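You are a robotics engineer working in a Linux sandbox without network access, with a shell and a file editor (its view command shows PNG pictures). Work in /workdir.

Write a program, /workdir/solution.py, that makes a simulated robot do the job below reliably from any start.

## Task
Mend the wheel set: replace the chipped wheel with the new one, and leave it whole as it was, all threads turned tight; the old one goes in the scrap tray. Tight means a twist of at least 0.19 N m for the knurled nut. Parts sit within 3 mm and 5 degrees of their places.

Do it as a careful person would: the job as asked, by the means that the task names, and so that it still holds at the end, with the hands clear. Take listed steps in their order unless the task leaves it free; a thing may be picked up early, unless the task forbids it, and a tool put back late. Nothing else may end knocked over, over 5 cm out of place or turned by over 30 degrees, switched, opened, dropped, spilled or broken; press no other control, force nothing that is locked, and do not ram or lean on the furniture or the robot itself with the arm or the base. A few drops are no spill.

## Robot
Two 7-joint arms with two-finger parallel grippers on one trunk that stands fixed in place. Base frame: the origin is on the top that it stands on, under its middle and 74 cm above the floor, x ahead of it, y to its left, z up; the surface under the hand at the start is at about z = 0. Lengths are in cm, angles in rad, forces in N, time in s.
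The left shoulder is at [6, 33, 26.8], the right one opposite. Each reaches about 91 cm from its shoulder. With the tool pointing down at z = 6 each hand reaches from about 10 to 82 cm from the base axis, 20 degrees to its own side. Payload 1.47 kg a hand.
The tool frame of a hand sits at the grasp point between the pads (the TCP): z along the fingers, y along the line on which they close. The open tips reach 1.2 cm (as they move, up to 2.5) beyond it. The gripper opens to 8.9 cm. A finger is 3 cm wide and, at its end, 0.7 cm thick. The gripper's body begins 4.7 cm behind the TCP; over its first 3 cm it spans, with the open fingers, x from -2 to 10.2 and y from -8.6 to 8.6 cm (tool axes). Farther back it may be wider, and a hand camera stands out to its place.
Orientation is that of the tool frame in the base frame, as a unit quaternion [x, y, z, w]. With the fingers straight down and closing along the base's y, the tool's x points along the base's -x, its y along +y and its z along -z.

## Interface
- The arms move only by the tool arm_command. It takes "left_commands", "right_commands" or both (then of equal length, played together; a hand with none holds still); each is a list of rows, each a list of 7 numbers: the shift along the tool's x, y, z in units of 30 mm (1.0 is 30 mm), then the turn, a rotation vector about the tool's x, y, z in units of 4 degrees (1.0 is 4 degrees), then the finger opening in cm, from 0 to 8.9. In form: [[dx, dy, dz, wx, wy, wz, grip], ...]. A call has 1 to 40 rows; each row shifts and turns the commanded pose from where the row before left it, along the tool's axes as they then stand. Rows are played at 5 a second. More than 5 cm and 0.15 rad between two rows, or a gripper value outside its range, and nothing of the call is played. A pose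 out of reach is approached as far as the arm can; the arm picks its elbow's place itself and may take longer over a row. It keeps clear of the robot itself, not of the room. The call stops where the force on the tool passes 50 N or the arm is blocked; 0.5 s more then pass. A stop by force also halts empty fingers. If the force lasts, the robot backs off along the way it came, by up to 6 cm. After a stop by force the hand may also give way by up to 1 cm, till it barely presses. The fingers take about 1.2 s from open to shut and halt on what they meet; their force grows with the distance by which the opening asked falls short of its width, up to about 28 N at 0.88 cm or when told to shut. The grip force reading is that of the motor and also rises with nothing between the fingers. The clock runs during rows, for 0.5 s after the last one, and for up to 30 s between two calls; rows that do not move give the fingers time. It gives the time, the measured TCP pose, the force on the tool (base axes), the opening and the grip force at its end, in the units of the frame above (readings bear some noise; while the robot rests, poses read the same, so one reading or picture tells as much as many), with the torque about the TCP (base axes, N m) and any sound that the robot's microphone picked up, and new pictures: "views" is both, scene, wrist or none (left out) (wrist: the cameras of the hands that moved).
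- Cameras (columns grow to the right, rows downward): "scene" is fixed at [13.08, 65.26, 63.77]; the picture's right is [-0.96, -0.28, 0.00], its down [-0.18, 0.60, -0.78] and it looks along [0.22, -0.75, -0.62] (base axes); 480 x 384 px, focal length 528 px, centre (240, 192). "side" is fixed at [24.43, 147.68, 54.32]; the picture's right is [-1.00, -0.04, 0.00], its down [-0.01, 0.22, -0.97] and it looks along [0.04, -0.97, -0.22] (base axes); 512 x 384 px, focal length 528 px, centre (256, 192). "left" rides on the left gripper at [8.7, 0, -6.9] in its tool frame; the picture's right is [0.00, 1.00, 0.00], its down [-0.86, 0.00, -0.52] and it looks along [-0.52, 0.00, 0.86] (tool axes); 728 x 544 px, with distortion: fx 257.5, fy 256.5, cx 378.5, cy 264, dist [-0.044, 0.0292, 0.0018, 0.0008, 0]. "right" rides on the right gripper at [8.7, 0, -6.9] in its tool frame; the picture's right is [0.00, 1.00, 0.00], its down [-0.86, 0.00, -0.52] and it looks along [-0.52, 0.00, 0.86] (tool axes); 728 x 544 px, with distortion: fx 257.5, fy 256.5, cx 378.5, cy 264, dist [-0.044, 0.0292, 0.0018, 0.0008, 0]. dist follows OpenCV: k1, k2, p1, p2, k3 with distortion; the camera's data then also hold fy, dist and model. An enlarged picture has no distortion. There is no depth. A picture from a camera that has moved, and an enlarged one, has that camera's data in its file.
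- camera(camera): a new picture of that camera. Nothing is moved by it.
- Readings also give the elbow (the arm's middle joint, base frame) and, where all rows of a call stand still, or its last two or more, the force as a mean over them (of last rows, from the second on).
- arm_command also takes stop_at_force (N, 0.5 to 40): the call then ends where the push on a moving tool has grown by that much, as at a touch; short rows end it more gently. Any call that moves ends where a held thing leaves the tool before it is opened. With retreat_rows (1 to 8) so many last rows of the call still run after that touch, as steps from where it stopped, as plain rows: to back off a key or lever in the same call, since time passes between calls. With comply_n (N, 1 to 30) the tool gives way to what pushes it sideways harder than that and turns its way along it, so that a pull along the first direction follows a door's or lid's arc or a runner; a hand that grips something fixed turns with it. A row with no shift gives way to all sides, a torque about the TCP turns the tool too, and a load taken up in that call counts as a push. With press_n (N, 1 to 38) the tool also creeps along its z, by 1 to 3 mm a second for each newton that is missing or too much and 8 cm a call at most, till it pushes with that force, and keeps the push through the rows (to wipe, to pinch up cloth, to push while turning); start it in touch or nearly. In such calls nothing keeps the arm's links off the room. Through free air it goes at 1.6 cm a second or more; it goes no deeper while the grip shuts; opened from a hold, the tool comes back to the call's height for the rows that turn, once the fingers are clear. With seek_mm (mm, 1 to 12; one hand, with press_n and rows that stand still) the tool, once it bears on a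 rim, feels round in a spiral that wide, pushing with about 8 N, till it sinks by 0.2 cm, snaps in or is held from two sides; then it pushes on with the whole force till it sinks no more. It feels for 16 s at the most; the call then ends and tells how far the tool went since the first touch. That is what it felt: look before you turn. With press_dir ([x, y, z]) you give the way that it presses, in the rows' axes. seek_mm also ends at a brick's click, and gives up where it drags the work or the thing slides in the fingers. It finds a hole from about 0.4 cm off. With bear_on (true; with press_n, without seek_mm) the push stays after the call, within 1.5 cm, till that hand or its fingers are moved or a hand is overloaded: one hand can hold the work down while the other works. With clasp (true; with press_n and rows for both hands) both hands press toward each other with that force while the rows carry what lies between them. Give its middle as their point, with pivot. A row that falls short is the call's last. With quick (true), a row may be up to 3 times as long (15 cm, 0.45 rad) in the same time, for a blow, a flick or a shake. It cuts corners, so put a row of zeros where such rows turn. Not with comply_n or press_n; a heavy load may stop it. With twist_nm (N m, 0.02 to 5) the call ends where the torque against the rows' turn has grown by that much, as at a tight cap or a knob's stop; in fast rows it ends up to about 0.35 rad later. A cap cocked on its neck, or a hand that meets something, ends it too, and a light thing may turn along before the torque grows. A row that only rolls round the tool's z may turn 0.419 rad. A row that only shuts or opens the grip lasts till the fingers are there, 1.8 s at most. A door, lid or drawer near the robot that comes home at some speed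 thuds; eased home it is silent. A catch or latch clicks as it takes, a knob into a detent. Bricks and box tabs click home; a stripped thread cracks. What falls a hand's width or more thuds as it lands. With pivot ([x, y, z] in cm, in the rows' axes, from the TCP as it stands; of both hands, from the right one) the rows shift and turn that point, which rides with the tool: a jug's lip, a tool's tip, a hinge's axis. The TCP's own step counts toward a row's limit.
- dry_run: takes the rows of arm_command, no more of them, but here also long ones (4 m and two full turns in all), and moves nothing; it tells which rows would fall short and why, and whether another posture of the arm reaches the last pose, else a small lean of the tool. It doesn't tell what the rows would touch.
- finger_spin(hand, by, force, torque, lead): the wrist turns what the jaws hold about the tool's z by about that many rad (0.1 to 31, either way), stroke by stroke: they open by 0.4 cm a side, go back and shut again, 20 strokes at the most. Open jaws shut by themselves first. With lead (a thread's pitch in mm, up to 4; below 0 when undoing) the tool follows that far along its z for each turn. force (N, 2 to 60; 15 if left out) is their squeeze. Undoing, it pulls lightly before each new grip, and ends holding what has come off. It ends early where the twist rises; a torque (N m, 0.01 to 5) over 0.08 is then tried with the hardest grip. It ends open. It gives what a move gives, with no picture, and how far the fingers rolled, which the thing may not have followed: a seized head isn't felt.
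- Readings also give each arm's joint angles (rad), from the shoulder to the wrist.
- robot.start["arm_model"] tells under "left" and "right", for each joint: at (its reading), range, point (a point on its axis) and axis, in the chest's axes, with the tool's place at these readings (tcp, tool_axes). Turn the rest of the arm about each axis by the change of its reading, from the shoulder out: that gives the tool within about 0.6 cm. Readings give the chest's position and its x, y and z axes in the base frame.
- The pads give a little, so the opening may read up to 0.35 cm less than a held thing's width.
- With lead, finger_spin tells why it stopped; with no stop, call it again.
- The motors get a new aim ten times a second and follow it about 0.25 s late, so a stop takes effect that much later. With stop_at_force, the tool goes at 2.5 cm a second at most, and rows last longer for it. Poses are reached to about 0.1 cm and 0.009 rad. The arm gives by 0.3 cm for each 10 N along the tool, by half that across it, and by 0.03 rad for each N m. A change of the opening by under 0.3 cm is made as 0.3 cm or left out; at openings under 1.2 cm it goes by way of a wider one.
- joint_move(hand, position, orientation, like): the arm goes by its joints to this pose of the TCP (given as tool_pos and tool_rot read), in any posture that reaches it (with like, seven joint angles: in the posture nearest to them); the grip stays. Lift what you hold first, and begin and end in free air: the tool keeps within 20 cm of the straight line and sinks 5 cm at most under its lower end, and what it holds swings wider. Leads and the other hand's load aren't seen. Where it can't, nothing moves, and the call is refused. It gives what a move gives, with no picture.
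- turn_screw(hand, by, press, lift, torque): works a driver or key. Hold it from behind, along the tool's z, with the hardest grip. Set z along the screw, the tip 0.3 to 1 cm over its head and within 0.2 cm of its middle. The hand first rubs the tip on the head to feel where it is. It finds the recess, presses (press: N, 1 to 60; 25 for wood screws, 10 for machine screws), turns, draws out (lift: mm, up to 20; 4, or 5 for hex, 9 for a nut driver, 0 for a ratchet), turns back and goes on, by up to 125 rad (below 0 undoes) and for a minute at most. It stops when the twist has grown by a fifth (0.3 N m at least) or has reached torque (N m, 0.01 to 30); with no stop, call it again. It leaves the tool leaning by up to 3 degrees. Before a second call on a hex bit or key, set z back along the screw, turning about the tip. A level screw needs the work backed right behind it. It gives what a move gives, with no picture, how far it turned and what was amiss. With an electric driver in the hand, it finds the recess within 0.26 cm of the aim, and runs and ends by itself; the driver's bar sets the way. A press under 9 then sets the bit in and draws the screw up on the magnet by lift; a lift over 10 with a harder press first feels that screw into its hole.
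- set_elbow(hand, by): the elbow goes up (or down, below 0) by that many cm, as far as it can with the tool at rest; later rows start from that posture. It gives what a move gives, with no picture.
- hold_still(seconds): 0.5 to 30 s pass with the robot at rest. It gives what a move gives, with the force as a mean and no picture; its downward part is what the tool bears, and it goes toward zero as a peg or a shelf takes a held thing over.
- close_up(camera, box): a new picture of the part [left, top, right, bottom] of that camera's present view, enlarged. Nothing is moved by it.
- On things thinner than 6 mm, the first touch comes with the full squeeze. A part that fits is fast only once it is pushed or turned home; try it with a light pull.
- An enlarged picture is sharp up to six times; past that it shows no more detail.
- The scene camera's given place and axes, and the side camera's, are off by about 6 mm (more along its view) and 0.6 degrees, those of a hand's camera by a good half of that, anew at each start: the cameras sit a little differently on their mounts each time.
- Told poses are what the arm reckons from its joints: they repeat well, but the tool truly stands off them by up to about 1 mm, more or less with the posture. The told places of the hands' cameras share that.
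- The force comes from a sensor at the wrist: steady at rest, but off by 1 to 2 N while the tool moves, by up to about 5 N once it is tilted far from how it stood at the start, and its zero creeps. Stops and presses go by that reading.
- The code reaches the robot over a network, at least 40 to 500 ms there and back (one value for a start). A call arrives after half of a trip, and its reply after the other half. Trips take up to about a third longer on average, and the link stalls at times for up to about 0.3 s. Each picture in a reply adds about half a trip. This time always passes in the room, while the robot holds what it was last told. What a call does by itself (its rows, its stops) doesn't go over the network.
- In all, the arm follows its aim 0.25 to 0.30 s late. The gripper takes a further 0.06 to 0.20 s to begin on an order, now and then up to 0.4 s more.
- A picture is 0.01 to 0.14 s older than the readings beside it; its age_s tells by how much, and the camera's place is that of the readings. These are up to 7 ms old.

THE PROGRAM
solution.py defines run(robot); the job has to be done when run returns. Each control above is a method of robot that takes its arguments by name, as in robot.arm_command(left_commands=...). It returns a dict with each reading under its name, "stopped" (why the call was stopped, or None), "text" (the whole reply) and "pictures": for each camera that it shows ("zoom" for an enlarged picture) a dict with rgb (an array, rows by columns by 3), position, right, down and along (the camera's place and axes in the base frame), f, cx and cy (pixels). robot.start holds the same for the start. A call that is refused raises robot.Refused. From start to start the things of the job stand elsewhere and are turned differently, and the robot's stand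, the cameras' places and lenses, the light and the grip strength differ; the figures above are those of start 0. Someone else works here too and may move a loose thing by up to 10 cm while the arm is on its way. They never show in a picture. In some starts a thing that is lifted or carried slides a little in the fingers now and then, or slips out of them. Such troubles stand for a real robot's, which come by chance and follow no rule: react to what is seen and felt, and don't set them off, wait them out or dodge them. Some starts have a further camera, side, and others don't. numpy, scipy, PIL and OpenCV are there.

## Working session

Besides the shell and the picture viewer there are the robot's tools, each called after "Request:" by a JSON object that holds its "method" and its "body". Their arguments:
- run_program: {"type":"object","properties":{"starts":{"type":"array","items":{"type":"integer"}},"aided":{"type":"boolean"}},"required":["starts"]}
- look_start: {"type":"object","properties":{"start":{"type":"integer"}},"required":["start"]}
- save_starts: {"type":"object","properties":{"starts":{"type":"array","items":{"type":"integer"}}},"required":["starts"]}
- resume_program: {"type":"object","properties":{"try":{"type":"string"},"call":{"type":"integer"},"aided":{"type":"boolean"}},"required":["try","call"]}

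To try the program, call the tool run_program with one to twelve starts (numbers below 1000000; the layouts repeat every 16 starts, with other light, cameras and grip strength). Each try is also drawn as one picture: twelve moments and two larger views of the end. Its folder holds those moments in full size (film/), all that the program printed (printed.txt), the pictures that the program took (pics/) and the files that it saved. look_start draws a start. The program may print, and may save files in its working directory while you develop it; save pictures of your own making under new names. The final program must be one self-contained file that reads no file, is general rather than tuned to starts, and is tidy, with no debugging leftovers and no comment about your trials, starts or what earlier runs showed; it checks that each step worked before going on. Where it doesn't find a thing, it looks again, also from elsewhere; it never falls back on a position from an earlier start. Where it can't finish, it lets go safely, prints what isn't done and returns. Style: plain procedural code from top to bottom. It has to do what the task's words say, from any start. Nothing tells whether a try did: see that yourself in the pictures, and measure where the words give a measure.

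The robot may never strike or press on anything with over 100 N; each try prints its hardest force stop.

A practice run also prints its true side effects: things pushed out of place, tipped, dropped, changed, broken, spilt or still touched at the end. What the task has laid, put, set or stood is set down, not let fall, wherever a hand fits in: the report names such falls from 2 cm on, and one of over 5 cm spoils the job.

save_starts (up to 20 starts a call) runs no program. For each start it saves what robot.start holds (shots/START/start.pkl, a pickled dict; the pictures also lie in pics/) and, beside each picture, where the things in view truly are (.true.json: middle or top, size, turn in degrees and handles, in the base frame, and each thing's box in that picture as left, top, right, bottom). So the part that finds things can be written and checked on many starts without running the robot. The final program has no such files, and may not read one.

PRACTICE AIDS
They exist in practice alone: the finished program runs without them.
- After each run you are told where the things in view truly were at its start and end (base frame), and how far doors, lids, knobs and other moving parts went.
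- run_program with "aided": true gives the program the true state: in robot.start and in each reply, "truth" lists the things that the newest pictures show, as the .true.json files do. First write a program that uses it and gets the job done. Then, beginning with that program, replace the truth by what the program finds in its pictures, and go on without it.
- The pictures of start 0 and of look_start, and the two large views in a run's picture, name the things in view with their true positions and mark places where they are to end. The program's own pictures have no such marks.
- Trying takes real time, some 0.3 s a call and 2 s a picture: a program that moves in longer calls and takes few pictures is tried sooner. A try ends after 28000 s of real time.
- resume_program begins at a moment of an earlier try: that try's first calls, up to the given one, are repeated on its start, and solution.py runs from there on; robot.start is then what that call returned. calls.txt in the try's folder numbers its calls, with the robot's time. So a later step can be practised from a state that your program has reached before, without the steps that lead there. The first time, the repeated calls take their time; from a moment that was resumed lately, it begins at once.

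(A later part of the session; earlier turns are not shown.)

View /workdir/m.png

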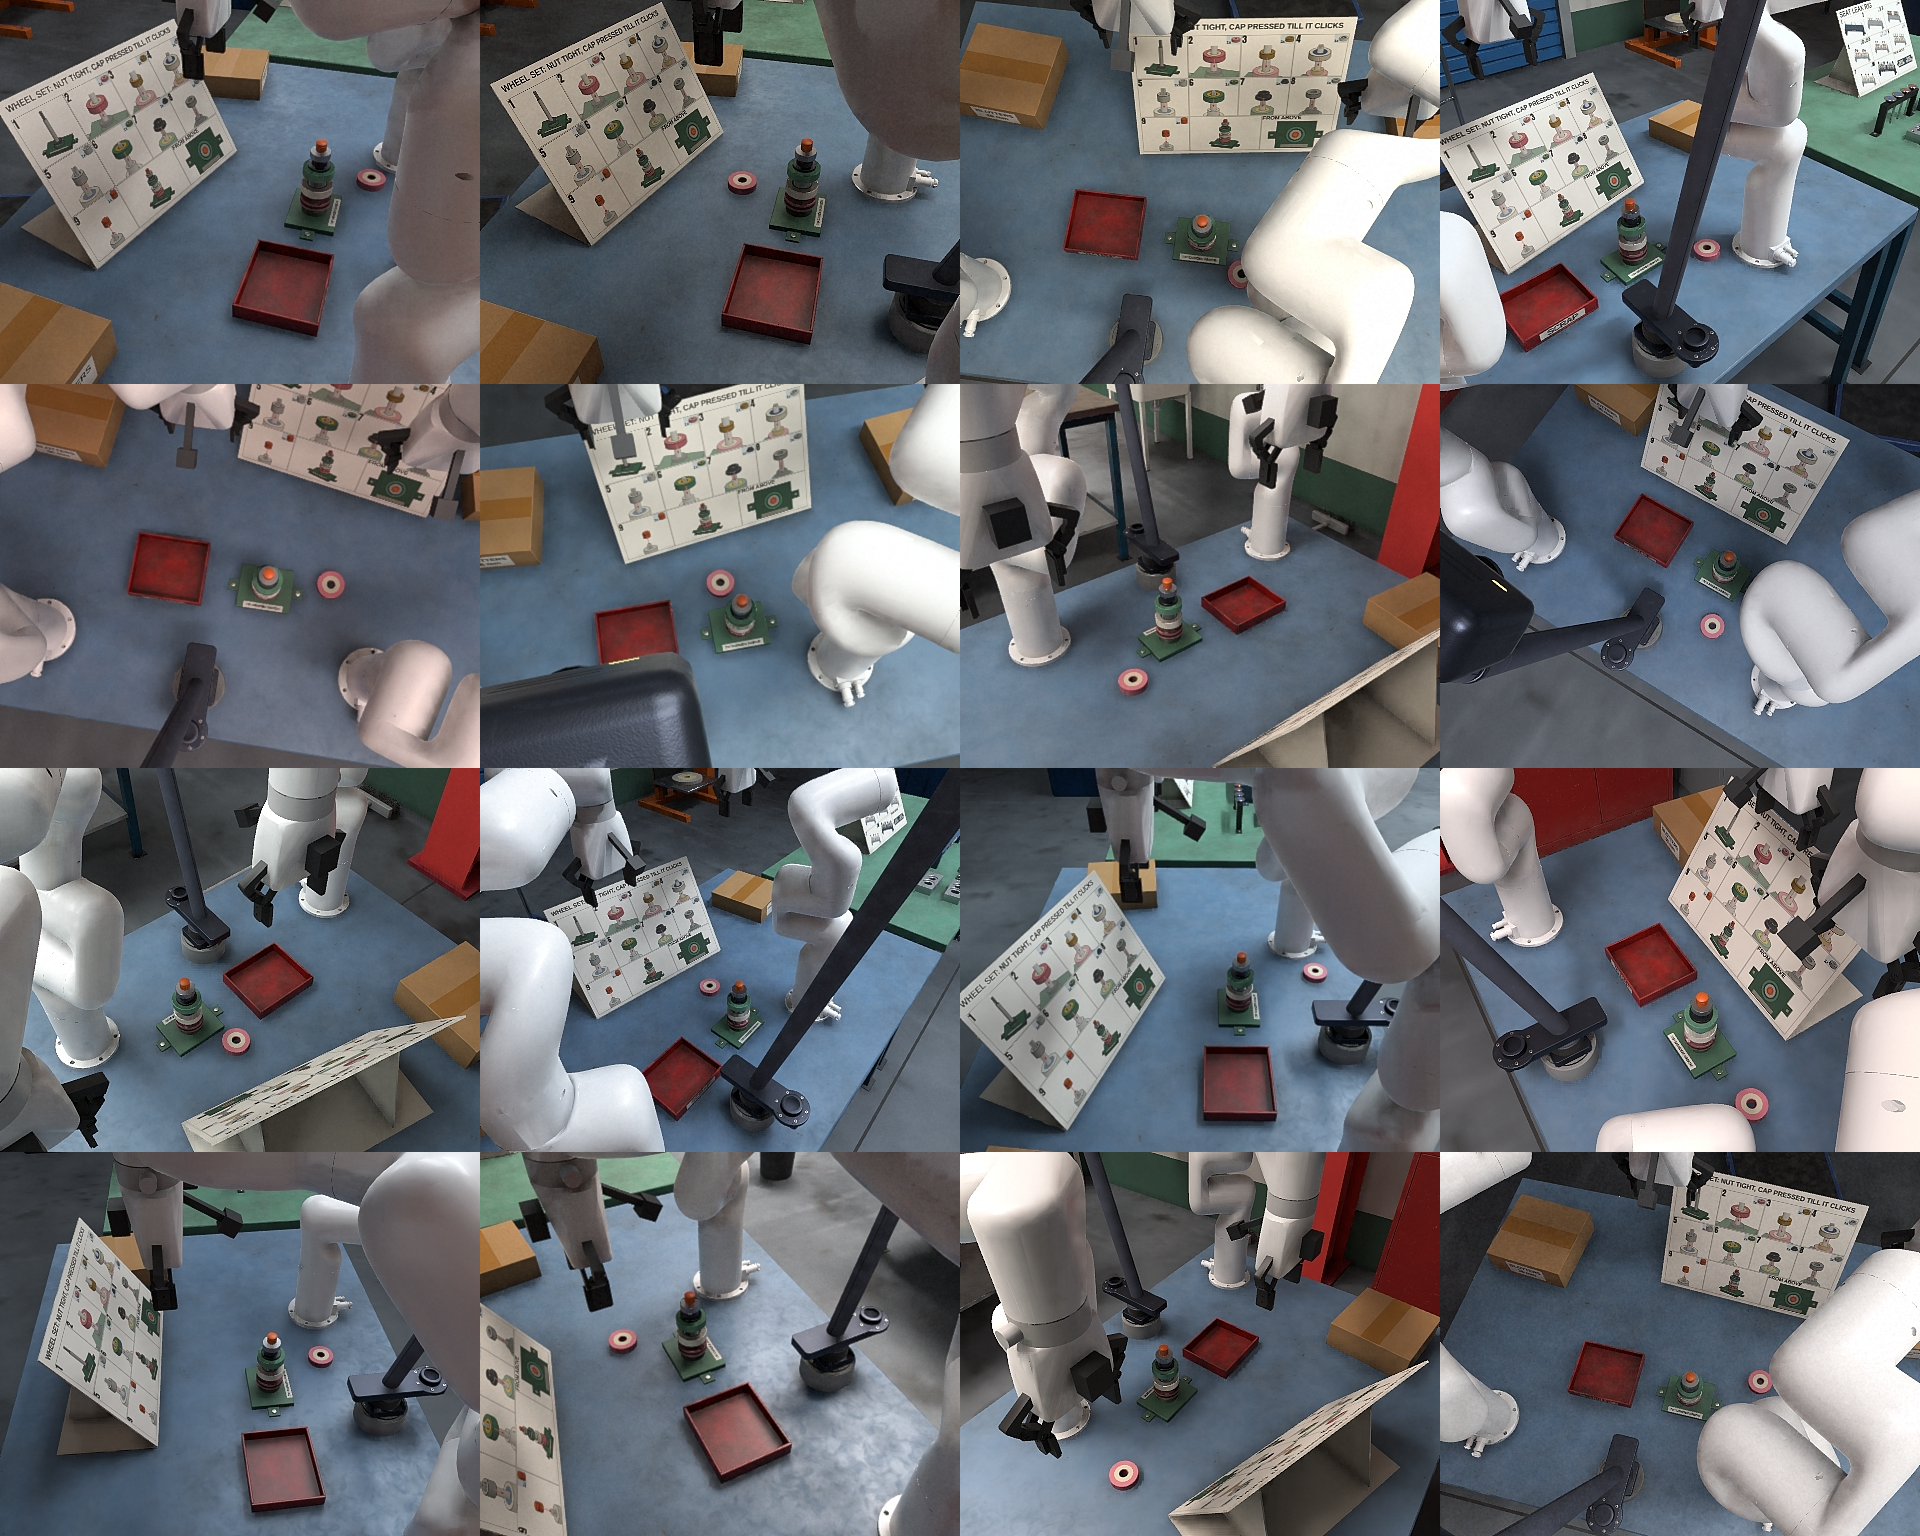

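```bash
mkdir -p /workdir/dev && cd /workdir && cat > dev/base.py <<'EOF'
import numpy as np, cv2, pickle
from scipy.spatial.transform import Rotation as Rot

def frame(az, dip, cam_up=True):
    """tool axes: z along heading az, dipping by dip below level; camera on top"""
    az, dip = np.radians(az), np.radians(dip)
    z = np.array([np.cos(az)*np.cos(dip), np.sin(az)*np.cos(dip), -np.sin(dip)])
    x = np.array([np.cos(az)*np.sin(dip), np.sin(az)*np.sin(dip), np.cos(dip)])
    if not cam_up: x = -x
    return np.column_stack([x, np.cross(z, x), z])

def pose(r, h):
    return np.array(r[h+'_tool_pos'], float), Rot.from_quat(r[h+'_tool_rot']).as_matrix()

def rows_to(p0, R0, p1, R1, grip, step=3.0, turn=0.12):
    rv = Rot.from_matrix(R0.T @ R1).as_rotvec()
    n = max(1, int(np.ceil(max(np.linalg.norm(p1-p0)/step, np.linalg.norm(rv)/turn))))
    rows = []; R = R0.copy()
    for i in range(n):
        d = R.T @ (p1-p0)/n
        rows.append([*(d/3.0), *(np.degrees(rv/n)/4), grip])
        R = R @ Rot.from_rotvec(rv/n).as_matrix()
    return [[float(v) for v in r] for r in rows]

def save(name, pic):
    cv2.imwrite(name+'.png', pic['rgb'][..., ::-1])
    pickle.dump(pic, open(name+'.pkl', 'wb'))
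EOF
cat dev/base.py > solution.py; cat >> solution.py <<'EOF'

def run(robot):
    r = robot.start
    z = robot.close_up(camera='scene', box=[165, 10, 405, 160]); print(z['text']); print(z.keys())
    print({k:v for k,v in z['pictures']['zoom'].items() if k!='rgb'})
    z = robot.close_up(camera='scene', box=[170, 30, 290, 120])
    z = robot.close_up(camera='scene', box=[280, 30, 400, 120])
    z = robot.close_up(camera='scene', box=[170, 80, 290, 160])
    p, R = pose(r, 'left')
    R1 = frame(-90, 20)
    p1 = np.array([21., 8., 24.])
    rows = rows_to(p, R, p1, R1, 8.9)
    print(robot.dry_run(left_commands=rows)['text'])
    r = robot.arm_command(left_commands=rows, views='both'); print(r['text'])
    p, R = pose(r, 'left')
    r = robot.arm_command(left_commands=rows_to(p, R, np.array([21., 2., 12.]), R1, 8.9), views='both'); print(r['text'])
    z = robot.close_up(camera='left', box=[260, 80, 500, 320])
    z = robot.camera(camera='side')
EOF
```

```text
(no output)
```

Request:
{"method": "run_program", "body": {"starts": [2]}}

```text
start 2: the program ran to its end; ended at 6 s after 9 calls; force stops 0; side effects: none; picture: runs/002_start2/film.png
truly, at the start (base frame, cm): new wheel middle [15.1, -18.8, 0.8], turned 159.0 degrees; short spacer middle [21.0, -10.0, 5.0], turned -90.0 degrees; white wheel middle [21.0, -10.0, 6.4], turned -90.0 degrees; long spacer middle [21.0, -10.0, 8.2], turned -90.0 degrees; green wheel middle [21.0, -10.0, 10.0], turned -90.0 degrees; clamping flange middle [21.0, -10.0, 11.6], turned -90.0 degrees; knurled nut middle [21.0, -10.0, 13.3], turned -90.0 degrees; thread cap middle [21.0, -10.0, 15.2], turned -90.0 degrees; chipped wheel middle [21.0, -10.0, 3.6], turned -90.0 degrees; scrap tray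 top [22.0, 10.0, 0.4], turned -90.0 degrees; leaflet middle [51.3, -13.8, 13.3], turned -82.0 degrees; dressing stick carton middle [53.0, -57.0, 3.0], turned -83.0 degrees
truly, at the end (base frame, cm): new wheel middle [15.1, -18.8, 0.8], turned 159.0 degrees; short spacer middle [21.0, -10.0, 5.0], turned -90.0 degrees; white wheel middle [21.0, -10.0, 6.4], turned -90.0 degrees; long spacer middle [21.0, -10.0, 8.2], turned -90.0 degrees; green wheel middle [21.0, -10.0, 10.0], turned -90.0 degrees; clamping flange middle [21.0, -10.0, 11.6], turned -90.0 degrees; knurled nut middle [21.0, -10.0, 13.3], turned -90.0 degrees; thread cap middle [21.0, -10.0, 15.2], turned -90.0 degrees; chipped wheel middle [21.0, -10.0, 3.6], turned -90.0 degrees; scrap tray top [22.0, 10.0, 0.4], turned -90.0 degrees; scrap tray middle [22.0, 10.0, 1.4], turned -90.0 degrees; leaflet middle [51.3, -13.8, 13.3], turned -82.0 degrees; dressing stick carton middle [53.0, -57.0, 3.0], turned -83.0 degrees
2.00 times; it has an f, cx and cy of its own
dict_keys(['stopped', 'text', '2.00 times; it has an f, cx and cy of its own', 'pictures'])
{'position': array([ -5.3 , -11.85, 102.74]), 'right': array([ 0.1061, -0.9944,  0.    ]), 'down': array([-0.9331, -0.0996, -0.3455]), 'along': array([ 0.3435,  0.0367, -0.9384]), 'f': 1024.8, 'cx': 150.0, 'cy': 384.0, 'age_s': 0.119}
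left hand would fall short: row 15, 16 (row 15: the arm would meet the robot's body; short by 0.5 cm and 0.035 rad; another posture of the arm reaches the last pose)
clock: 4.8
left_tool_pos: [22.47, 7.4, 25.47]
left_tool_rot: [-0.545, 0.639, -0.382, -0.385]
left_force: [0.2, -0.4, -0.3]
left_ft_torque: [-0.04, 0.02, -0.11]
left_opening: 8.89
left_gripper_force: 0.0
left_joint angles: [0.456, -1.037, -0.11, 3.07, 1.208, 1.077, -1.965]
left_elbow: [-14.0, 43.39, 46.2]
left hand out of reach, approached as far as the arm can: row 15 (row 15: the arm would meet the robot's body; short by 0.5 cm and 0.035 rad)
right_tool_pos: [35.39, -35.82, 34.19]
right_tool_rot: [0.0, 1.0, 0.001, 0.001]
right_force: [0.0, 0.0, -0.2]
right_ft_torque: [0.01, 0.0, 0.0]
right_opening: 8.89
right_gripper_force: 0.2
right_joint angles: [-0.918, -0.77, 0.529, 2.248, 0.361, 1.59, 2.628]
right_elbow: [-2.29, -17.78, 51.0]
left joints allow a turn about the tool's z of: [0.349, -5.061]
chest position: [-0.01, -0.01, 26.8]
chest axes: [[1.0, 0.0001, 0.0], [-0.0001, 1.0, 0.0], [0.0, 0.0, 1.0]]
clock: 5.9
left_tool_pos: [22.49, 7.41, 25.36]
left_tool_rot: [-0.544, 0.641, -0.381, -0.385]
left_force: [0.3, -0.3, 0.0]
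left_ft_torque: [0.0, 0.03, -0.12]
left_opening: 8.89
left_gripper_force: 0.2
left_joint angles: [0.457, -1.031, -0.11, 3.07, 1.208, 1.077, -1.97]
left_elbow: [-13.91, 43.41, 46.32]
left hand out of reach, approached as far as the arm can: row 1 (row 1: the arm would meet the robot's body; short by 2.8 cm and 0.035 rad)
right_tool_pos: [35.39, -35.83, 34.19]
right_tool_rot: [0.0, 1.0, 0.001, 0.001]
right_force: [0.1, 0.1, 0.1]
right_ft_torque: [-0.02, 0.01, 0.0]
right_opening: 8.89
right_gripper_force: 0.1
right_joint angles: [-0.918, -0.77, 0.529, 2.248, 0.361, 1.588, 2.628]
right_elbow: [-2.29, -17.78, 51.0]
left joints allow a turn about the tool's z of: [0.175, -5.061]
chest position: [-0.01, -0.01, 26.8]
chest axes: [[1.0, 0.0, 0.0], [0.0, 1.0, 0.0], [0.0, 0.0, 1.0]]
```

```bash
cd /workdir && ls -R runs | head -60; cat runs/002_start2/calls.txt
```

```text
runs:
002_start2

runs/002_start2:
calls.txt
film
film.png
pics
printed.txt
solution.py

runs/002_start2/film:
00_0s.png
01_0s.png
02_5s.png
03_5s.png
04_5s.png
05_5s.png
06_6s.png
07_6s.png
08_6s.png
09_6s.png
10_6s.png
11_6s.png

runs/002_start2/pics:
000_left.json
000_left.png
000_right.json
000_right.png
000_scene.json
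000_scene.png
000_side.json
000_side.png
001_zoom.json
001_zoom.png
002_zoom.json
002_zoom.png
003_zoom.json
003_zoom.png
004_zoom.json
004_zoom.png
006_left.json
006_left.png
006_scene.json
006_scene.png
007_left.json
007_left.png
007_scene.json
007_scene.png
008_zoom.json
008_zoom.png
009_side.json
009_side.png
1 0.1 s close_up
2 0.3 s close_up
3 0.6 s close_up
4 0.8 s close_up
5 1.0 s dry_run
6 4.8 s arm_command
7 5.9 s arm_command
8 6.1 s close_up
9 6.3 s camera
```

View /workdir/runs/002_start2/film.png

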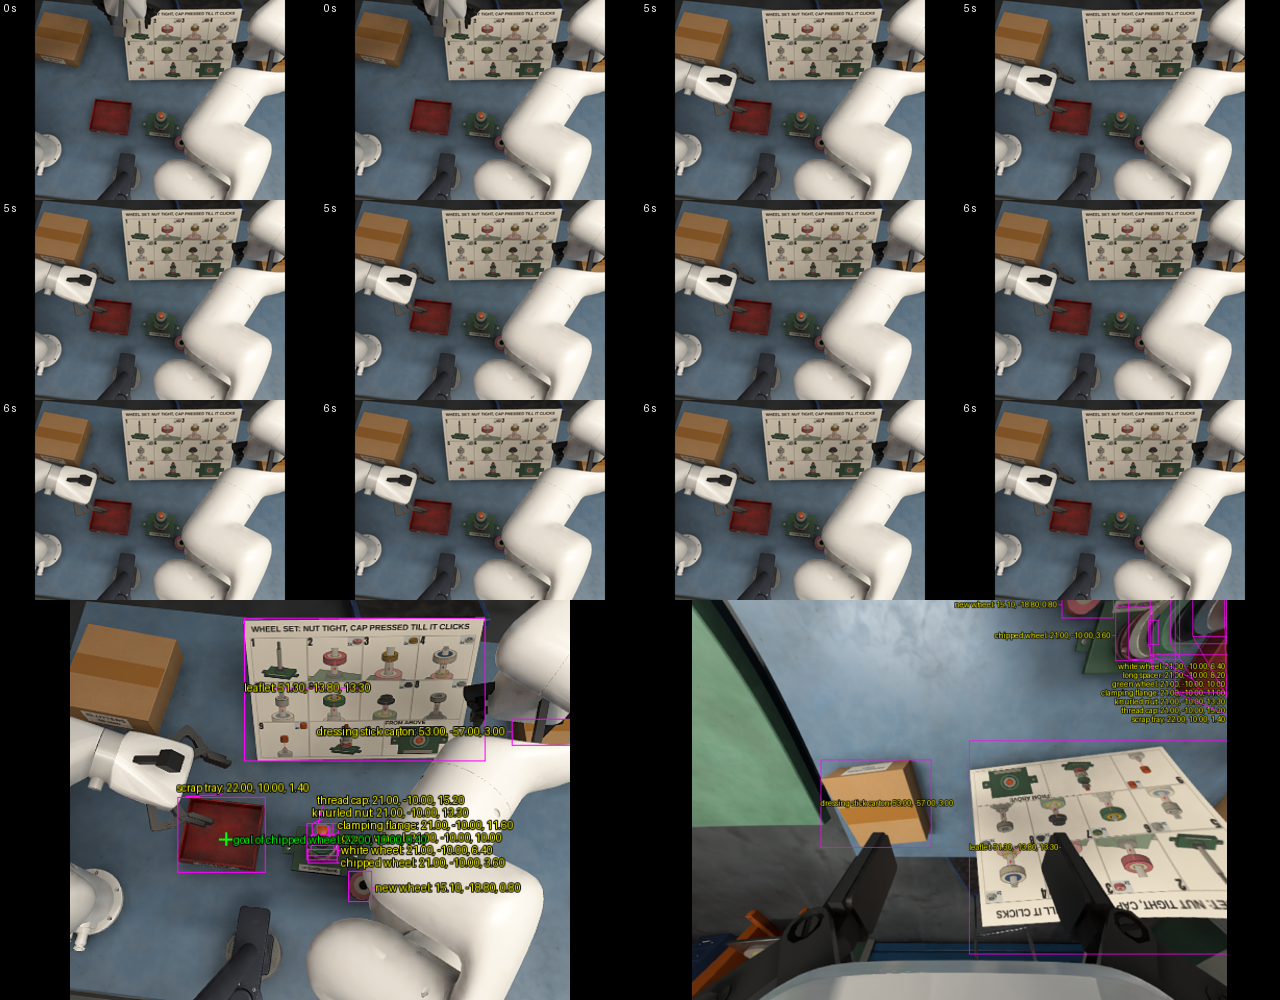

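```bash
cd /workdir && cat > dev/mont.py <<'EOF'
import sys
from PIL import Image, ImageDraw
def mont(files,out,cols=2,w=None):
    ims=[Image.open(f).convert('RGB') for f in files]
    if w: ims=[i.resize((w,int(i.height*w/i.width)),Image.LANCZOS) for i in ims]
    W=max(i.width for i in ims);H=max(i.height for i in ims)
    rows=(len(ims)+cols-1)//cols
    M=Image.new('RGB',(W*cols,H*rows))
    for k,i in enumerate(ims):
        ImageDraw.Draw(i).text((3,3),files[k][-28:],fill=(255,255,0))
        M.paste(i,(W*(k%cols),H*(k//cols)))
    M.save(out)
if __name__=='__main__':
    mont(sys.argv[3:],'/workdir/m.png',int(sys.argv[1]),int(sys.argv[2]))
EOF
python3 dev/mont.py 2 0 runs/002_start2/pics/00{2,3,4}_zoom.png runs/002_start2/pics/007_left.png
```

```text
(no output)
```

View /workdir/m.png

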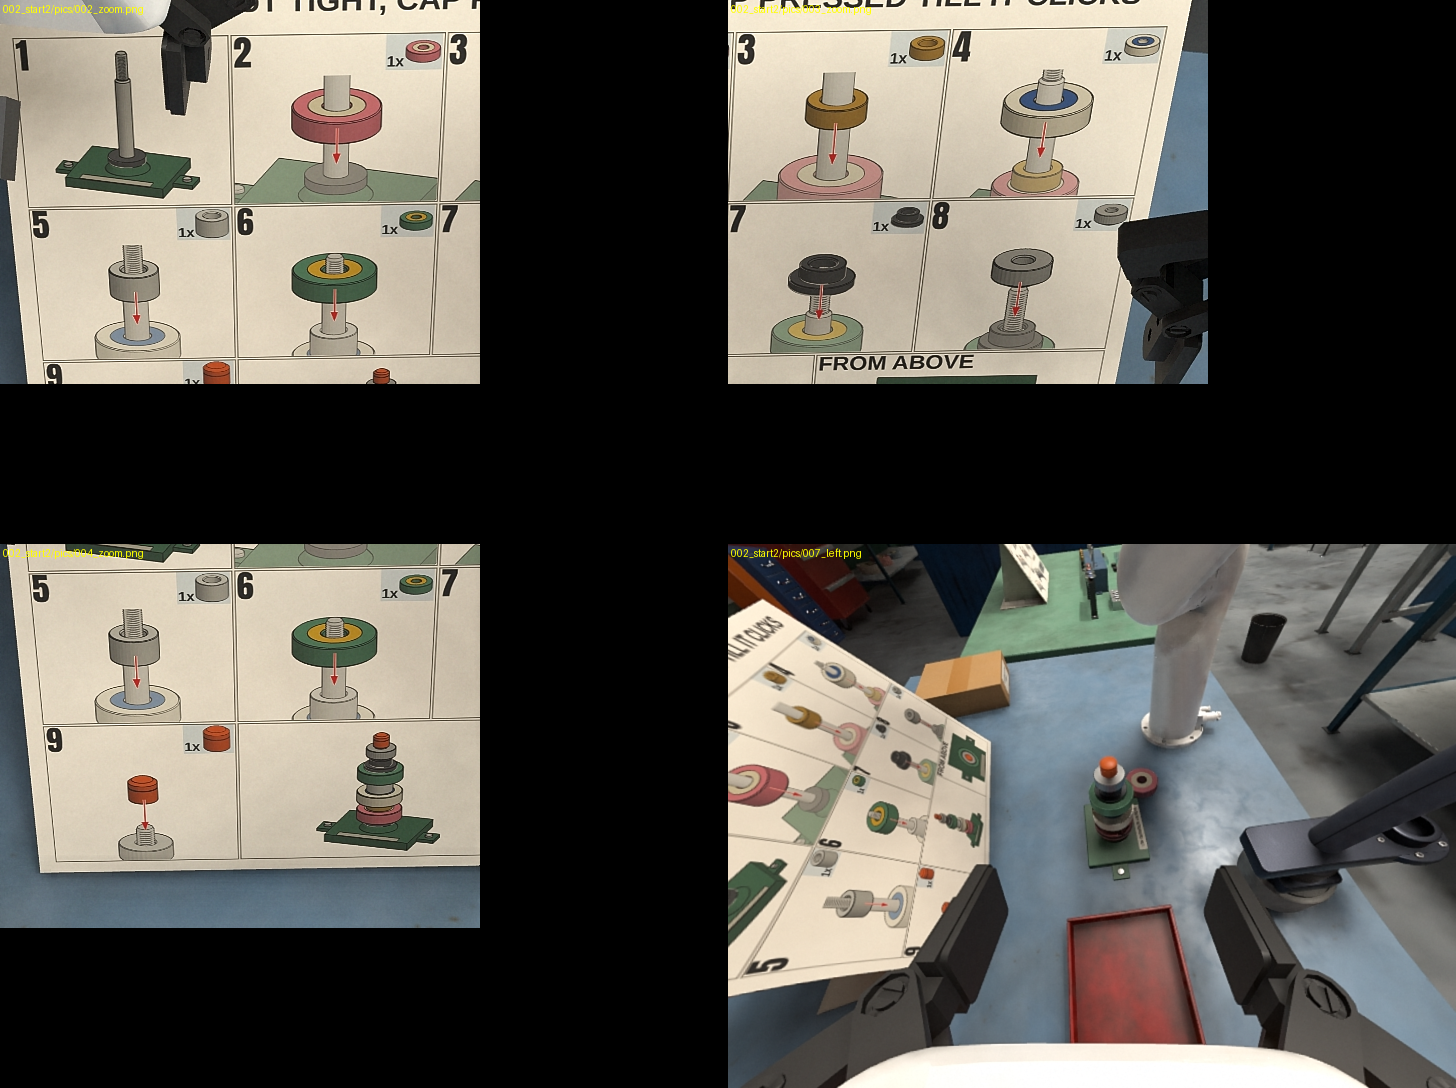

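```bash
cd /workdir && cat >> dev/base.py <<'EOF'

def project(pic, P):
    P = np.asarray(P, float); d = P - pic['position']
    z = d @ pic['along']; x = d @ pic['right']/z; y = d @ pic['down']/z
    if 'dist' in pic:
        k1,k2,p1,p2,k3 = pic['dist']; r2 = x*x+y*y; k = 1+k1*r2+k2*r2*r2
        x, y = x*k+2*p1*x*y+p2*(r2+2*x*x), y*k+p1*(r2+2*y*y)+2*p2*x*y
    return np.stack([pic['cx']+pic['f']*x, pic['cy']+pic.get('fy',pic['f'])*y], -1)

def go(robot, r, h, p1, R1, grip, **kw):
    p, R = pose(r, h)
    rows = rows_to(p, R, np.array(p1, float), R1, grip)
    for i in range(0, len(rows), 40):
        r = robot.arm_command(**{h+'_commands': rows[i:i+40]}, **kw)
    print(h, r[h+'_tool_pos'], r[h+'_joint angles'], r[h+'_force'], r[h+'_opening'], r['stopped'], [l for l in r['text'].split('\n') if 'reach' in l or 'sound' in l])
    return r

def zoom(robot, cam, pic, P, half):
    u, v = project(pic, P)
    return robot.close_up(camera=cam, box=[int(u-half), int(v-half*.75), int(u+half), int(v+half*.75)])['pictures']['zoom']
EOF
cat dev/base.py > solution.py; cat >> solution.py <<'EOF'

def run(robot):
    r = robot.start
    side = r['pictures']['side']
    D = np.diag([-1.,1,-1])
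    r = go(robot, r, 'right', [22,-62,38], D, 8.9)
    for g in (8.9, 5.6):
        r = go(robot, r, 'left', [33,0,43], D, g)
        r = robot.hold_still(seconds=1)
        zoom(robot, 'side', side, [30,0,50], 50)
    for g in (8.9, 5.6, 3.2):
        r = go(robot, r, 'left', [33,0,43], frame(-90,90), g)
        r = robot.hold_still(seconds=1)
        zoom(robot, 'side', side, [33,0,48], 50)
    r = go(robot, r, 'left', [21,-6,24], frame(-90,60), 8.9, views='both')
    r = go(robot, r, 'left', [21,-10,21], frame(-90,90), 8.9, views='both')
    r = go(robot, r, 'left', [21,-20,21], frame(-90,90), 8.9)
    r = go(robot, r, 'left', [21,-20,8], frame(-90,90), 8.9, views='both')
    pic = r['pictures']['left']
    zoom(robot, 'left', pic, [21,-10,8], 130)
    zoom(robot, 'side', side, [21,-10,8], 42)
EOF
```

```text
(no output)
```

```bash
cd /workdir && python3 - <<'EOF'
s=open('solution.py').read()
a=s.index("    r = go(robot, r, 'left', [21,-20,21]")
s=s[:a]+'''    r = go(robot, r, 'left', [21,0,21], frame(-90,90), 8.9)
    r = go(robot, r, 'left', [21,6,21], frame(90,90), 8.9)
    r = go(robot, r, 'left', [21,2,10], frame(90,90), 8.9, views='both')
    pic = r['pictures']['left']
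    zoom(robot, 'left', pic, [21,-10,8], 130)
    zoom(robot, 'side', side, [21,-10,8], 42)
'''
s=s.replace("""    r = go(robot, r, 'left', [21,0,21], frame(-90,90), 8.9)
    r = go(robot, r, 'left', [21,6,21], frame(90,90), 8.9)
    r = go(robot, r, 'left', [21,2,10], frame(90,90), 8.9, views='both')
""","""    r = go(robot, r, 'left', [21,-20,24], frame(-90,90), 8.9)
    r = go(robot, r, 'left', [21,-21,10], frame(-90,90), 8.9, views='both')
""")
open('solution.py','w').write(s)
EOF
```

```text
(no output)
```

Request:
{"method": "run_program", "body": {"starts": [10]}}

```text
start 10: the program crashed; ended at 6 s after 4 calls; force stops 0; side effects: none; picture: runs/003_start10/film.png
truly, at the start (base frame, cm): new wheel middle [2.1, -21.3, 0.8], turned -54.0 degrees; short spacer middle [21.0, -10.0, 5.0], turned -90.0 degrees; white wheel middle [21.0, -10.0, 6.4], turned -90.0 degrees; long spacer middle [21.0, -10.0, 8.2], turned -90.0 degrees; green wheel middle [21.0, -10.0, 10.0], turned -90.0 degrees; clamping flange middle [21.0, -10.0, 11.6], turned -90.0 degrees; knurled nut middle [21.0, -10.0, 13.3], turned -90.0 degrees; thread cap middle [21.0, -10.0, 15.2], turned -90.0 degrees; chipped wheel middle [21.0, -10.0, 3.6], turned -90.0 degrees; scrap tray top [22.0, 10.0, 0.4], turned -90.0 degrees; leaflet middle [54.1, -3.1, 13.3], turned -110.0 degrees; dressing stick carton middle [53.0, -57.0, 3.0], turned -83.0 degrees; scrap tray middle [22.0, 10.0, 1.4], turned -90.0 degrees
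truly, at the end (base frame, cm): new wheel middle [2.1, -21.3, 0.8], turned -54.0 degrees; short spacer middle [21.0, -10.0, 5.0], turned -90.0 degrees; white wheel middle [21.0, -10.0, 6.4], turned -90.0 degrees; long spacer middle [21.0, -10.0, 8.2], turned -90.0 degrees; green wheel middle [21.0, -10.0, 10.0], turned -90.0 degrees; clamping flange middle [21.0, -10.0, 11.6], turned -90.0 degrees; knurled nut middle [21.0, -10.0, 13.3], turned -90.0 degrees; thread cap middle [21.0, -10.0, 15.2], turned -90.0 degrees; chipped wheel middle [21.0, -10.0, 3.6], turned -90.0 degrees; scrap tray top [22.0, 10.0, 0.4], turned -90.0 degrees; leaflet middle [54.1, -3.1, 13.3], turned -110.0 degrees; scrap tray middle [22.0, 10.0, 1.4], turned -90.0 degrees
right [22.01, -62.04, 38.0] [-1.211, -0.48, 0.103, 2.056, 0.051, 1.564, 2.021] [0.3, 0.0, -0.6] 8.87 None []
left [32.96, -0.02, 42.92] [0.73, -0.12, 0.141, 1.592, 0.016, 1.669, -2.272] [0.0, 0.0, -0.1] 8.87 None []
Traceback (most recent call last):
  File "solution.py", line 57, in run
    zoom(robot, 'side', side, [30,0,50], 50)
    ~~~~^^^^^^^^^^^^^^^^^^^^^^^^^^^^^^^^^^^^
  File "solution.py", line 47, in zoom
    return robot.close_up(camera=cam, box=[int(u-half), int(v-half*.75), int(u+half), int(v+half*.75)])['pictures']['zoom']
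           ~~~~~~~~~~~~~~^^^^^^^^^^^^^^^^^^^^^^^^^^^^^^^^^^^^^^^^^^^^^^^^^^^^^^^^^^^^^^^^^^^^^^^^^^^^^^
Refused: -45 is not a number from 0 to 384
```

```bash
cd /workdir && python3 - <<'EOF'
for f in ('solution.py','dev/base.py'):
    s=open(f).read()
    s=s.replace("    return robot.close_up(camera=cam","    H, W = pic['rgb'].shape[:2]\n    u = np.clip(u, half, W-half); v = np.clip(v, half*.75, H-half*.75)\n    return robot.close_up(camera=cam")
    s=s.replace("[33,0,43]","[30,0,24]").replace("[30,0,50]","[27,0,31]").replace("[33,0,48]","[30,0,29]")
    open(f,'w').write(s)
EOF
python3 -c "
import json
for s in range(16):
    j=json.load(open(f'/workdir/shots/{s}/pics/000_side.json')); print(s,j['position'],j['along'],j['f'])
    j=json.load(open(f'/workdir/shots/{s}/pics/000_left.json')); print('     ',j)
"
```

```text
0 [24.43, 147.68, 54.32] [0.0413, -0.9741, -0.2223] 527.5
      {'position': [30.31, -3.55, 38.44], 'right': [0.0025, 1.0, 0.0002], 'down': [0.8554, -0.0023, 0.518], 'along': [0.518, -0.0011, -0.8554], 'f': 257.5, 'cx': 378.5, 'cy': 264.0, 'fy': 256.5, 'dist': [-0.044, 0.0292, 0.0018, 0.0008, 0], 'model': 'radial', 'age_s': 0.1}
1 [25.9, 135.94, 47.04] [0.0317, -0.9835, -0.1779] 527.5
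      {'position': [23.07, -4.42, 45.68], 'right': [-0.0017, 1.0, 0.0], 'down': [0.8549, 0.0014, 0.5186], 'along': [0.5186, 0.0008, -0.8549], 'f': 257.5, 'cx': 378.5, 'cy': 264.0, 'fy': 256.5, 'dist': [-0.044, 0.0292, 0.0018, 0.0008, 0], 'model': 'radial', 'age_s': 0.105}
2 [82.29, 38.39, 39.85] [-0.7451, -0.6236, -0.2365] 481.5
      {'position': [30.45, 1.09, 49.07], 'right': [-0.0011, 1.0, 0.0011], 'down': [0.8561, 0.0005, 0.5168], 'along': [0.5168, 0.0015, -0.8561], 'f': 257.5, 'cx': 378.5, 'cy': 264.0, 'fy': 256.5, 'dist': [-0.044, 0.0292, 0.0018, 0.0008, 0], 'model': 'radial', 'age_s': 0.11}
3 [25.89, 103.88, 43.52] [-0.0068, -0.9756, -0.2193] 527.5
      {'position': [30.49, 1.08, 47.38], 'right': [-0.001, 1.0, 0.0017], 'down': [0.8559, -0.0, 0.5171], 'along': [0.5171, 0.002, -0.8559], 'f': 257.5, 'cx': 378.5, 'cy': 264.0, 'fy': 256.5, 'dist': [-0.044, 0.0292, 0.0018, 0.0008, 0], 'model': 'radial', 'age_s': 0.077}
4 [13.11, 68.24, 49.97] [0.212, -0.8898, -0.4041] 413.0
      {'position': [30.29, 3.65, 38.47], 'right': [-0.0014, 1.0, 0.0003], 'down': [0.8554, 0.001, 0.518], 'along': [0.518, 0.001, -0.8554], 'f': 257.5, 'cx': 378.5, 'cy': 264.0, 'fy': 256.5, 'dist': [-0.044, 0.0292, 0.0018, 0.0008, 0], 'model': 'radial', 'age_s': 0.024}
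5 [-31.0, 43.64, 53.52] [0.545, -0.7127, -0.4416] 422.8
      {'position': [23.34, -1.36, 51.39], 'right': [-0.0019, 1.0, 0.0011], 'down': [0.856, 0.0011, 0.517], 'along': [0.517, 0.0019, -0.856], 'f': 257.5, 'cx': 378.5, 'cy': 264.0, 'fy': 256.5, 'dist': [-0.044, 0.0292, 0.0018, 0.0008, 0], 'model': 'radial', 'age_s': 0.046}
6 [12.58, 72.38, 40.15] [0.301, -0.9113, -0.2809] 422.5
      {'position': [30.46, 1.87, 48.67], 'right': [0.0006, 1.0, 0.0006], 'down': [0.8551, -0.0009, 0.5184], 'along': [0.5184, 0.0002, -0.8551], 'f': 257.5, 'cx': 378.5, 'cy': 264.0, 'fy': 256.5, 'dist': [-0.044, 0.0292, 0.0018, 0.0008, 0], 'model': 'radial', 'age_s': 0.045}
7 [50.3, 66.3, 35.64] [-0.4451, -0.8699, -0.2126] 444.6
      {'position': [23.21, 2.83, 47.07], 'right': [-0.0012, 1.0, 0.0007], 'down': [0.8575, 0.0006, 0.5144], 'along': [0.5144, 0.0012, -0.8575], 'f': 257.5, 'cx': 378.5, 'cy': 264.0, 'fy': 256.5, 'dist': [-0.044, 0.0292, 0.0018, 0.0008, 0], 'model': 'radial', 'age_s': 0.015}
8 [11.68, 64.7, 52.24] [0.2041, -0.8985, -0.3886] 477.2
      {'position': [22.84, -5.77, 49.63], 'right': [0.0008, 1.0, 0.001], 'down': [0.8557, -0.0012, 0.5175], 'along': [0.5175, 0.0004, -0.8557], 'f': 257.5, 'cx': 378.5, 'cy': 264.0, 'fy': 256.5, 'dist': [-0.044, 0.0292, 0.0018, 0.0008, 0], 'model': 'radial', 'age_s': 0.027}
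9 [56.86, 58.49, 37.5] [-0.5197, -0.8257, -0.2196] 471.8
      {'position': [30.44, -2.2, 44.73], 'right': [0.0003, 1.0, -0.0005], 'down': [0.8553, -0.0, 0.5181], 'along': [0.5181, -0.0007, -0.8553], 'f': 257.5, 'cx': 378.5, 'cy': 264.0, 'fy': 256.5, 'dist': [-0.044, 0.0292, 0.0018, 0.0008, 0], 'model': 'radial', 'age_s': 0.039}
10 [-65.24, -51.02, 47.0] [0.8486, 0.4154, -0.3278] 527.5
      {'position': [30.46, -0.43, 46.22], 'right': [0.0021, 1.0, 0.0004], 'down': [0.8554, -0.0019, 0.518], 'along': [0.518, -0.0008, -0.8554], 'f': 257.5, 'cx': 378.5, 'cy': 264.0, 'fy': 256.5, 'dist': [-0.044, 0.0292, 0.0018, 0.0008, 0], 'model': 'radial', 'age_s': 0.036}
11 [64.6, 53.5, 45.65] [-0.6069, -0.7105, -0.3561] 408.7
      {'position': [30.39, -2.67, 44.85], 'right': [-0.0001, 1.0, -0.0012], 'down': [0.8552, 0.0007, 0.5183], 'along': [0.5183, -0.0011, -0.8552], 'f': 257.5, 'cx': 378.5, 'cy': 264.0, 'fy': 256.5, 'dist': [-0.044, 0.0292, 0.0018, 0.0008, 0], 'model': 'radial', 'age_s': 0.048}
12 [-30.23, -58.52, 79.81] [0.5623, 0.5207, -0.6425] 527.5
      {'position': [30.49, 1.1, 46.41], 'right': [-0.0008, 1.0, -0.0002], 'down': [0.8565, 0.0007, 0.5161], 'along': [0.5161, 0.0002, -0.8565], 'f': 257.5, 'cx': 378.5, 'cy': 264.0, 'fy': 256.5, 'dist': [-0.044, 0.0292, 0.0018, 0.0008, 0], 'model': 'radial', 'age_s': 0.034}
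13 [17.49, 99.49, 47.2] [0.1601, -0.954, -0.2534] 527.5
      {'position': [30.03, -6.01, 38.53], 'right': [-0.0004, 1.0, -0.002], 'down': [0.8561, 0.0014, 0.5168], 'along': [0.5168, -0.0015, -0.8561], 'f': 257.5, 'cx': 378.5, 'cy': 264.0, 'fy': 256.5, 'dist': [-0.044, 0.0292, 0.0018, 0.0008, 0], 'model': 'radial', 'age_s': 0.085}
14 [15.71, 63.06, 44.23] [0.215, -0.9137, -0.3447] 401.0
      {'position': [30.29, -3.59, 38.5], 'right': [-0.0004, 1.0, -0.0013], 'down': [0.8555, 0.0011, 0.5179], 'along': [0.5179, -0.0008, -0.8555], 'f': 257.5, 'cx': 378.5, 'cy': 264.0, 'fy': 256.5, 'dist': [-0.044, 0.0292, 0.0018, 0.0008, 0], 'model': 'radial', 'age_s': 0.032}
15 [15.24, 67.58, 40.52] [0.221, -0.927, -0.3031] 396.0
      {'position': [37.55, 1.25, 45.14], 'right': [0.0001, 1.0, -0.0012], 'down': [0.8558, 0.0005, 0.5175], 'along': [0.5175, -0.0011, -0.8558], 'f': 257.5, 'cx': 378.5, 'cy': 264.0, 'fy': 256.5, 'dist': [-0.044, 0.0292, 0.0018, 0.0008, 0], 'model': 'radial', 'age_s': 0.03}
```

Request:
{"method": "run_program", "body": {"starts": [0]}}

```text
start 0: the program ran to its end; ended at 27 s after 22 calls; force stops 0; side effects: none; picture: runs/004_start0/film.png
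truly, at the start (base frame, cm): new wheel middle [11.8, -22.5, 0.8], turned 158.0 degrees; white wheel middle [21.0, -10.0, 6.4], turned -90.0 degrees; long spacer middle [21.0, -10.0, 8.2], turned -90.0 degrees; green wheel middle [21.0, -10.0, 10.0], turned -90.0 degrees; clamping flange middle [21.0, -10.0, 11.6], turned -90.0 degrees; knurled nut middle [21.0, -10.0, 13.3], turned -90.0 degrees; thread cap middle [21.0, -10.0, 15.2], turned -90.0 degrees; chipped wheel middle [21.0, -10.0, 3.6], turned -90.0 degrees; scrap tray top [22.0, 10.0, 0.4], turned -90.0 degrees; leaflet middle [55.9, -8.0, 13.3], turned -106.0 degrees; scrap tray middle [22.0, 10.0, 1.4], turned -90.0 degrees; dressing stick carton middle [53.0, -57.0, 3.0], turned -83.0 degrees
truly, at the end (base frame, cm): new wheel middle [11.8, -22.5, 0.8], turned 158.0 degrees; short spacer middle [21.0, -10.0, 5.0], turned -90.0 degrees; white wheel middle [21.0, -10.0, 6.4], turned -90.0 degrees; long spacer middle [21.0, -10.0, 8.2], turned -90.0 degrees; green wheel middle [21.0, -10.0, 10.0], turned -90.0 degrees; clamping flange middle [21.0, -10.0, 11.6], turned -90.0 degrees; knurled nut middle [21.0, -10.0, 13.3], turned -90.0 degrees; thread cap middle [21.0, -10.0, 15.2], turned -90.0 degrees; chipped wheel middle [21.0, -10.0, 3.6], turned -90.0 degrees; scrap tray top [22.0, 10.0, 0.4], turned -90.0 degrees; scrap tray middle [22.0, 10.0, 1.4], turned -90.0 degrees; leaflet middle [55.9, -8.0, 13.3], turned -106.0 degrees
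right [21.95, -62.1, 37.91] [-1.098, -0.475, 0.021, 2.058, 0.01, 1.56, 2.061] [0.4, 0.1, 0.1] 8.88 None []
left [30.02, 0.05, 23.99] [0.756, -0.216, 0.175, 2.232, 0.04, 1.122, -2.236] [0.2, 0.3, -0.2] 8.88 None []
left [29.92, 0.02, 24.02] [0.756, -0.216, 0.175, 2.232, 0.042, 1.124, -2.234] [0.3, 0.0, -0.1] 5.59 None []
left [30.09, -0.05, 24.02] [0.595, -0.22, 0.321, 2.225, 0.077, 1.127, -0.691] [0.0, -0.2, 0.0] 8.88 None []
left [29.95, 0.01, 23.99] [0.597, -0.223, 0.321, 2.231, 0.079, 1.127, -0.695] [0.0, -0.2, -0.1] 5.59 None []
left [29.95, 0.01, 23.99] [0.597, -0.227, 0.325, 2.234, 0.072, 1.122, -0.688] [-0.2, 0.3, -0.1] 3.21 None []
left [21.06, -6.06, 24.05] [0.853, -0.489, 0.278, 2.618, 0.646, 0.602, -0.904] [-0.1, 0.1, -0.5] 8.88 None []
left [21.02, -9.94, 21.01] [0.672, -0.037, 0.559, 2.131, 0.019, 1.038, -0.349] [0.3, 0.6, 0.1] 8.88 None []
left [20.97, -20.09, 23.9] [0.791, 0.318, 0.592, 1.663, -0.188, 1.223, -0.148] [0.1, 0.1, -0.1] 8.88 None []
left [20.91, -20.97, 10.04] [0.831, 0.503, 0.532, 1.827, -0.309, 0.895, -0.07] [0.2, 0.2, -0.4] 8.88 None []
```

```bash
cd /workdir && ls runs/004_start0/pics/*.png; python3 dev/mont.py 3 640 $(ls runs/004_start0/pics/*zoom.png | head -5) $(ls runs/004_start0/pics/*zoom.png | tail -1)
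```

```text
runs/004_start0/pics/000_left.png
runs/004_start0/pics/000_right.png
runs/004_start0/pics/000_scene.png
runs/004_start0/pics/000_side.png
runs/004_start0/pics/005_zoom.png
runs/004_start0/pics/008_zoom.png
runs/004_start0/pics/012_zoom.png
runs/004_start0/pics/015_zoom.png
runs/004_start0/pics/019_zoom.png
runs/004_start0/pics/020_left.png
runs/004_start0/pics/020_scene.png
runs/004_start0/pics/021_left.png
runs/004_start0/pics/021_scene.png
runs/004_start0/pics/023_left.png
runs/004_start0/pics/023_scene.png
runs/004_start0/pics/024_zoom.png
runs/004_start0/pics/025_zoom.png
```

View /workdir/m.png

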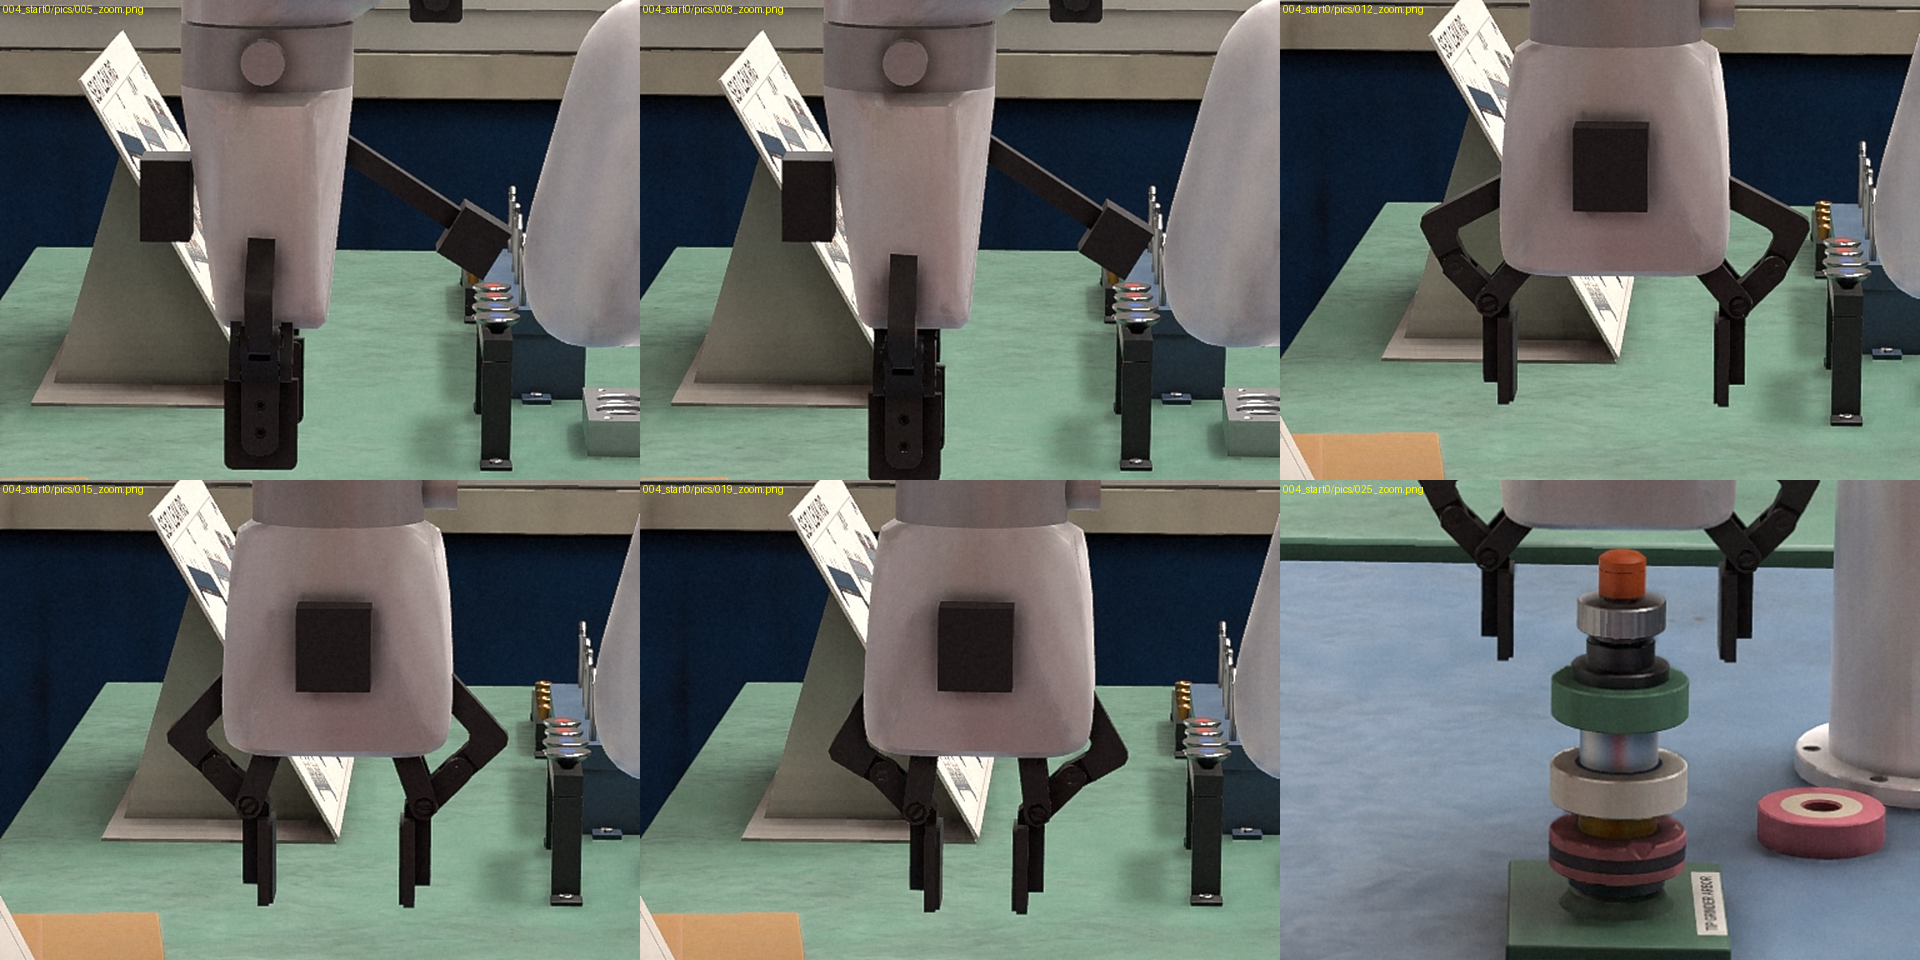

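```bash
cd /workdir && python3 dev/mont.py 2 0 runs/004_start0/pics/02{0,1,3}_left.png runs/004_start0/pics/024_zoom.png; cat runs/004_start0/pics/024_zoom.json; cat runs/004_start0/calls.txt | tail -8
```

```text
{"position": [20.97, -29.58, 17.0], "right": [-1.0, 0.0031, 0.0055], "down": [0.0055, 0.8577, 0.5142], "along": [-0.003, 0.5142, -0.8577], "f": 707.9, "cx": 366.1, "cy": -210.2, "age_s": 0.077}15 20.1 s hold_still
16 20.1 s close_up
17 21.8 s arm_command
18 23.5 s arm_command
19 24.9 s arm_command
20 26.6 s arm_command
21 26.7 s close_up
22 26.8 s close_up
```

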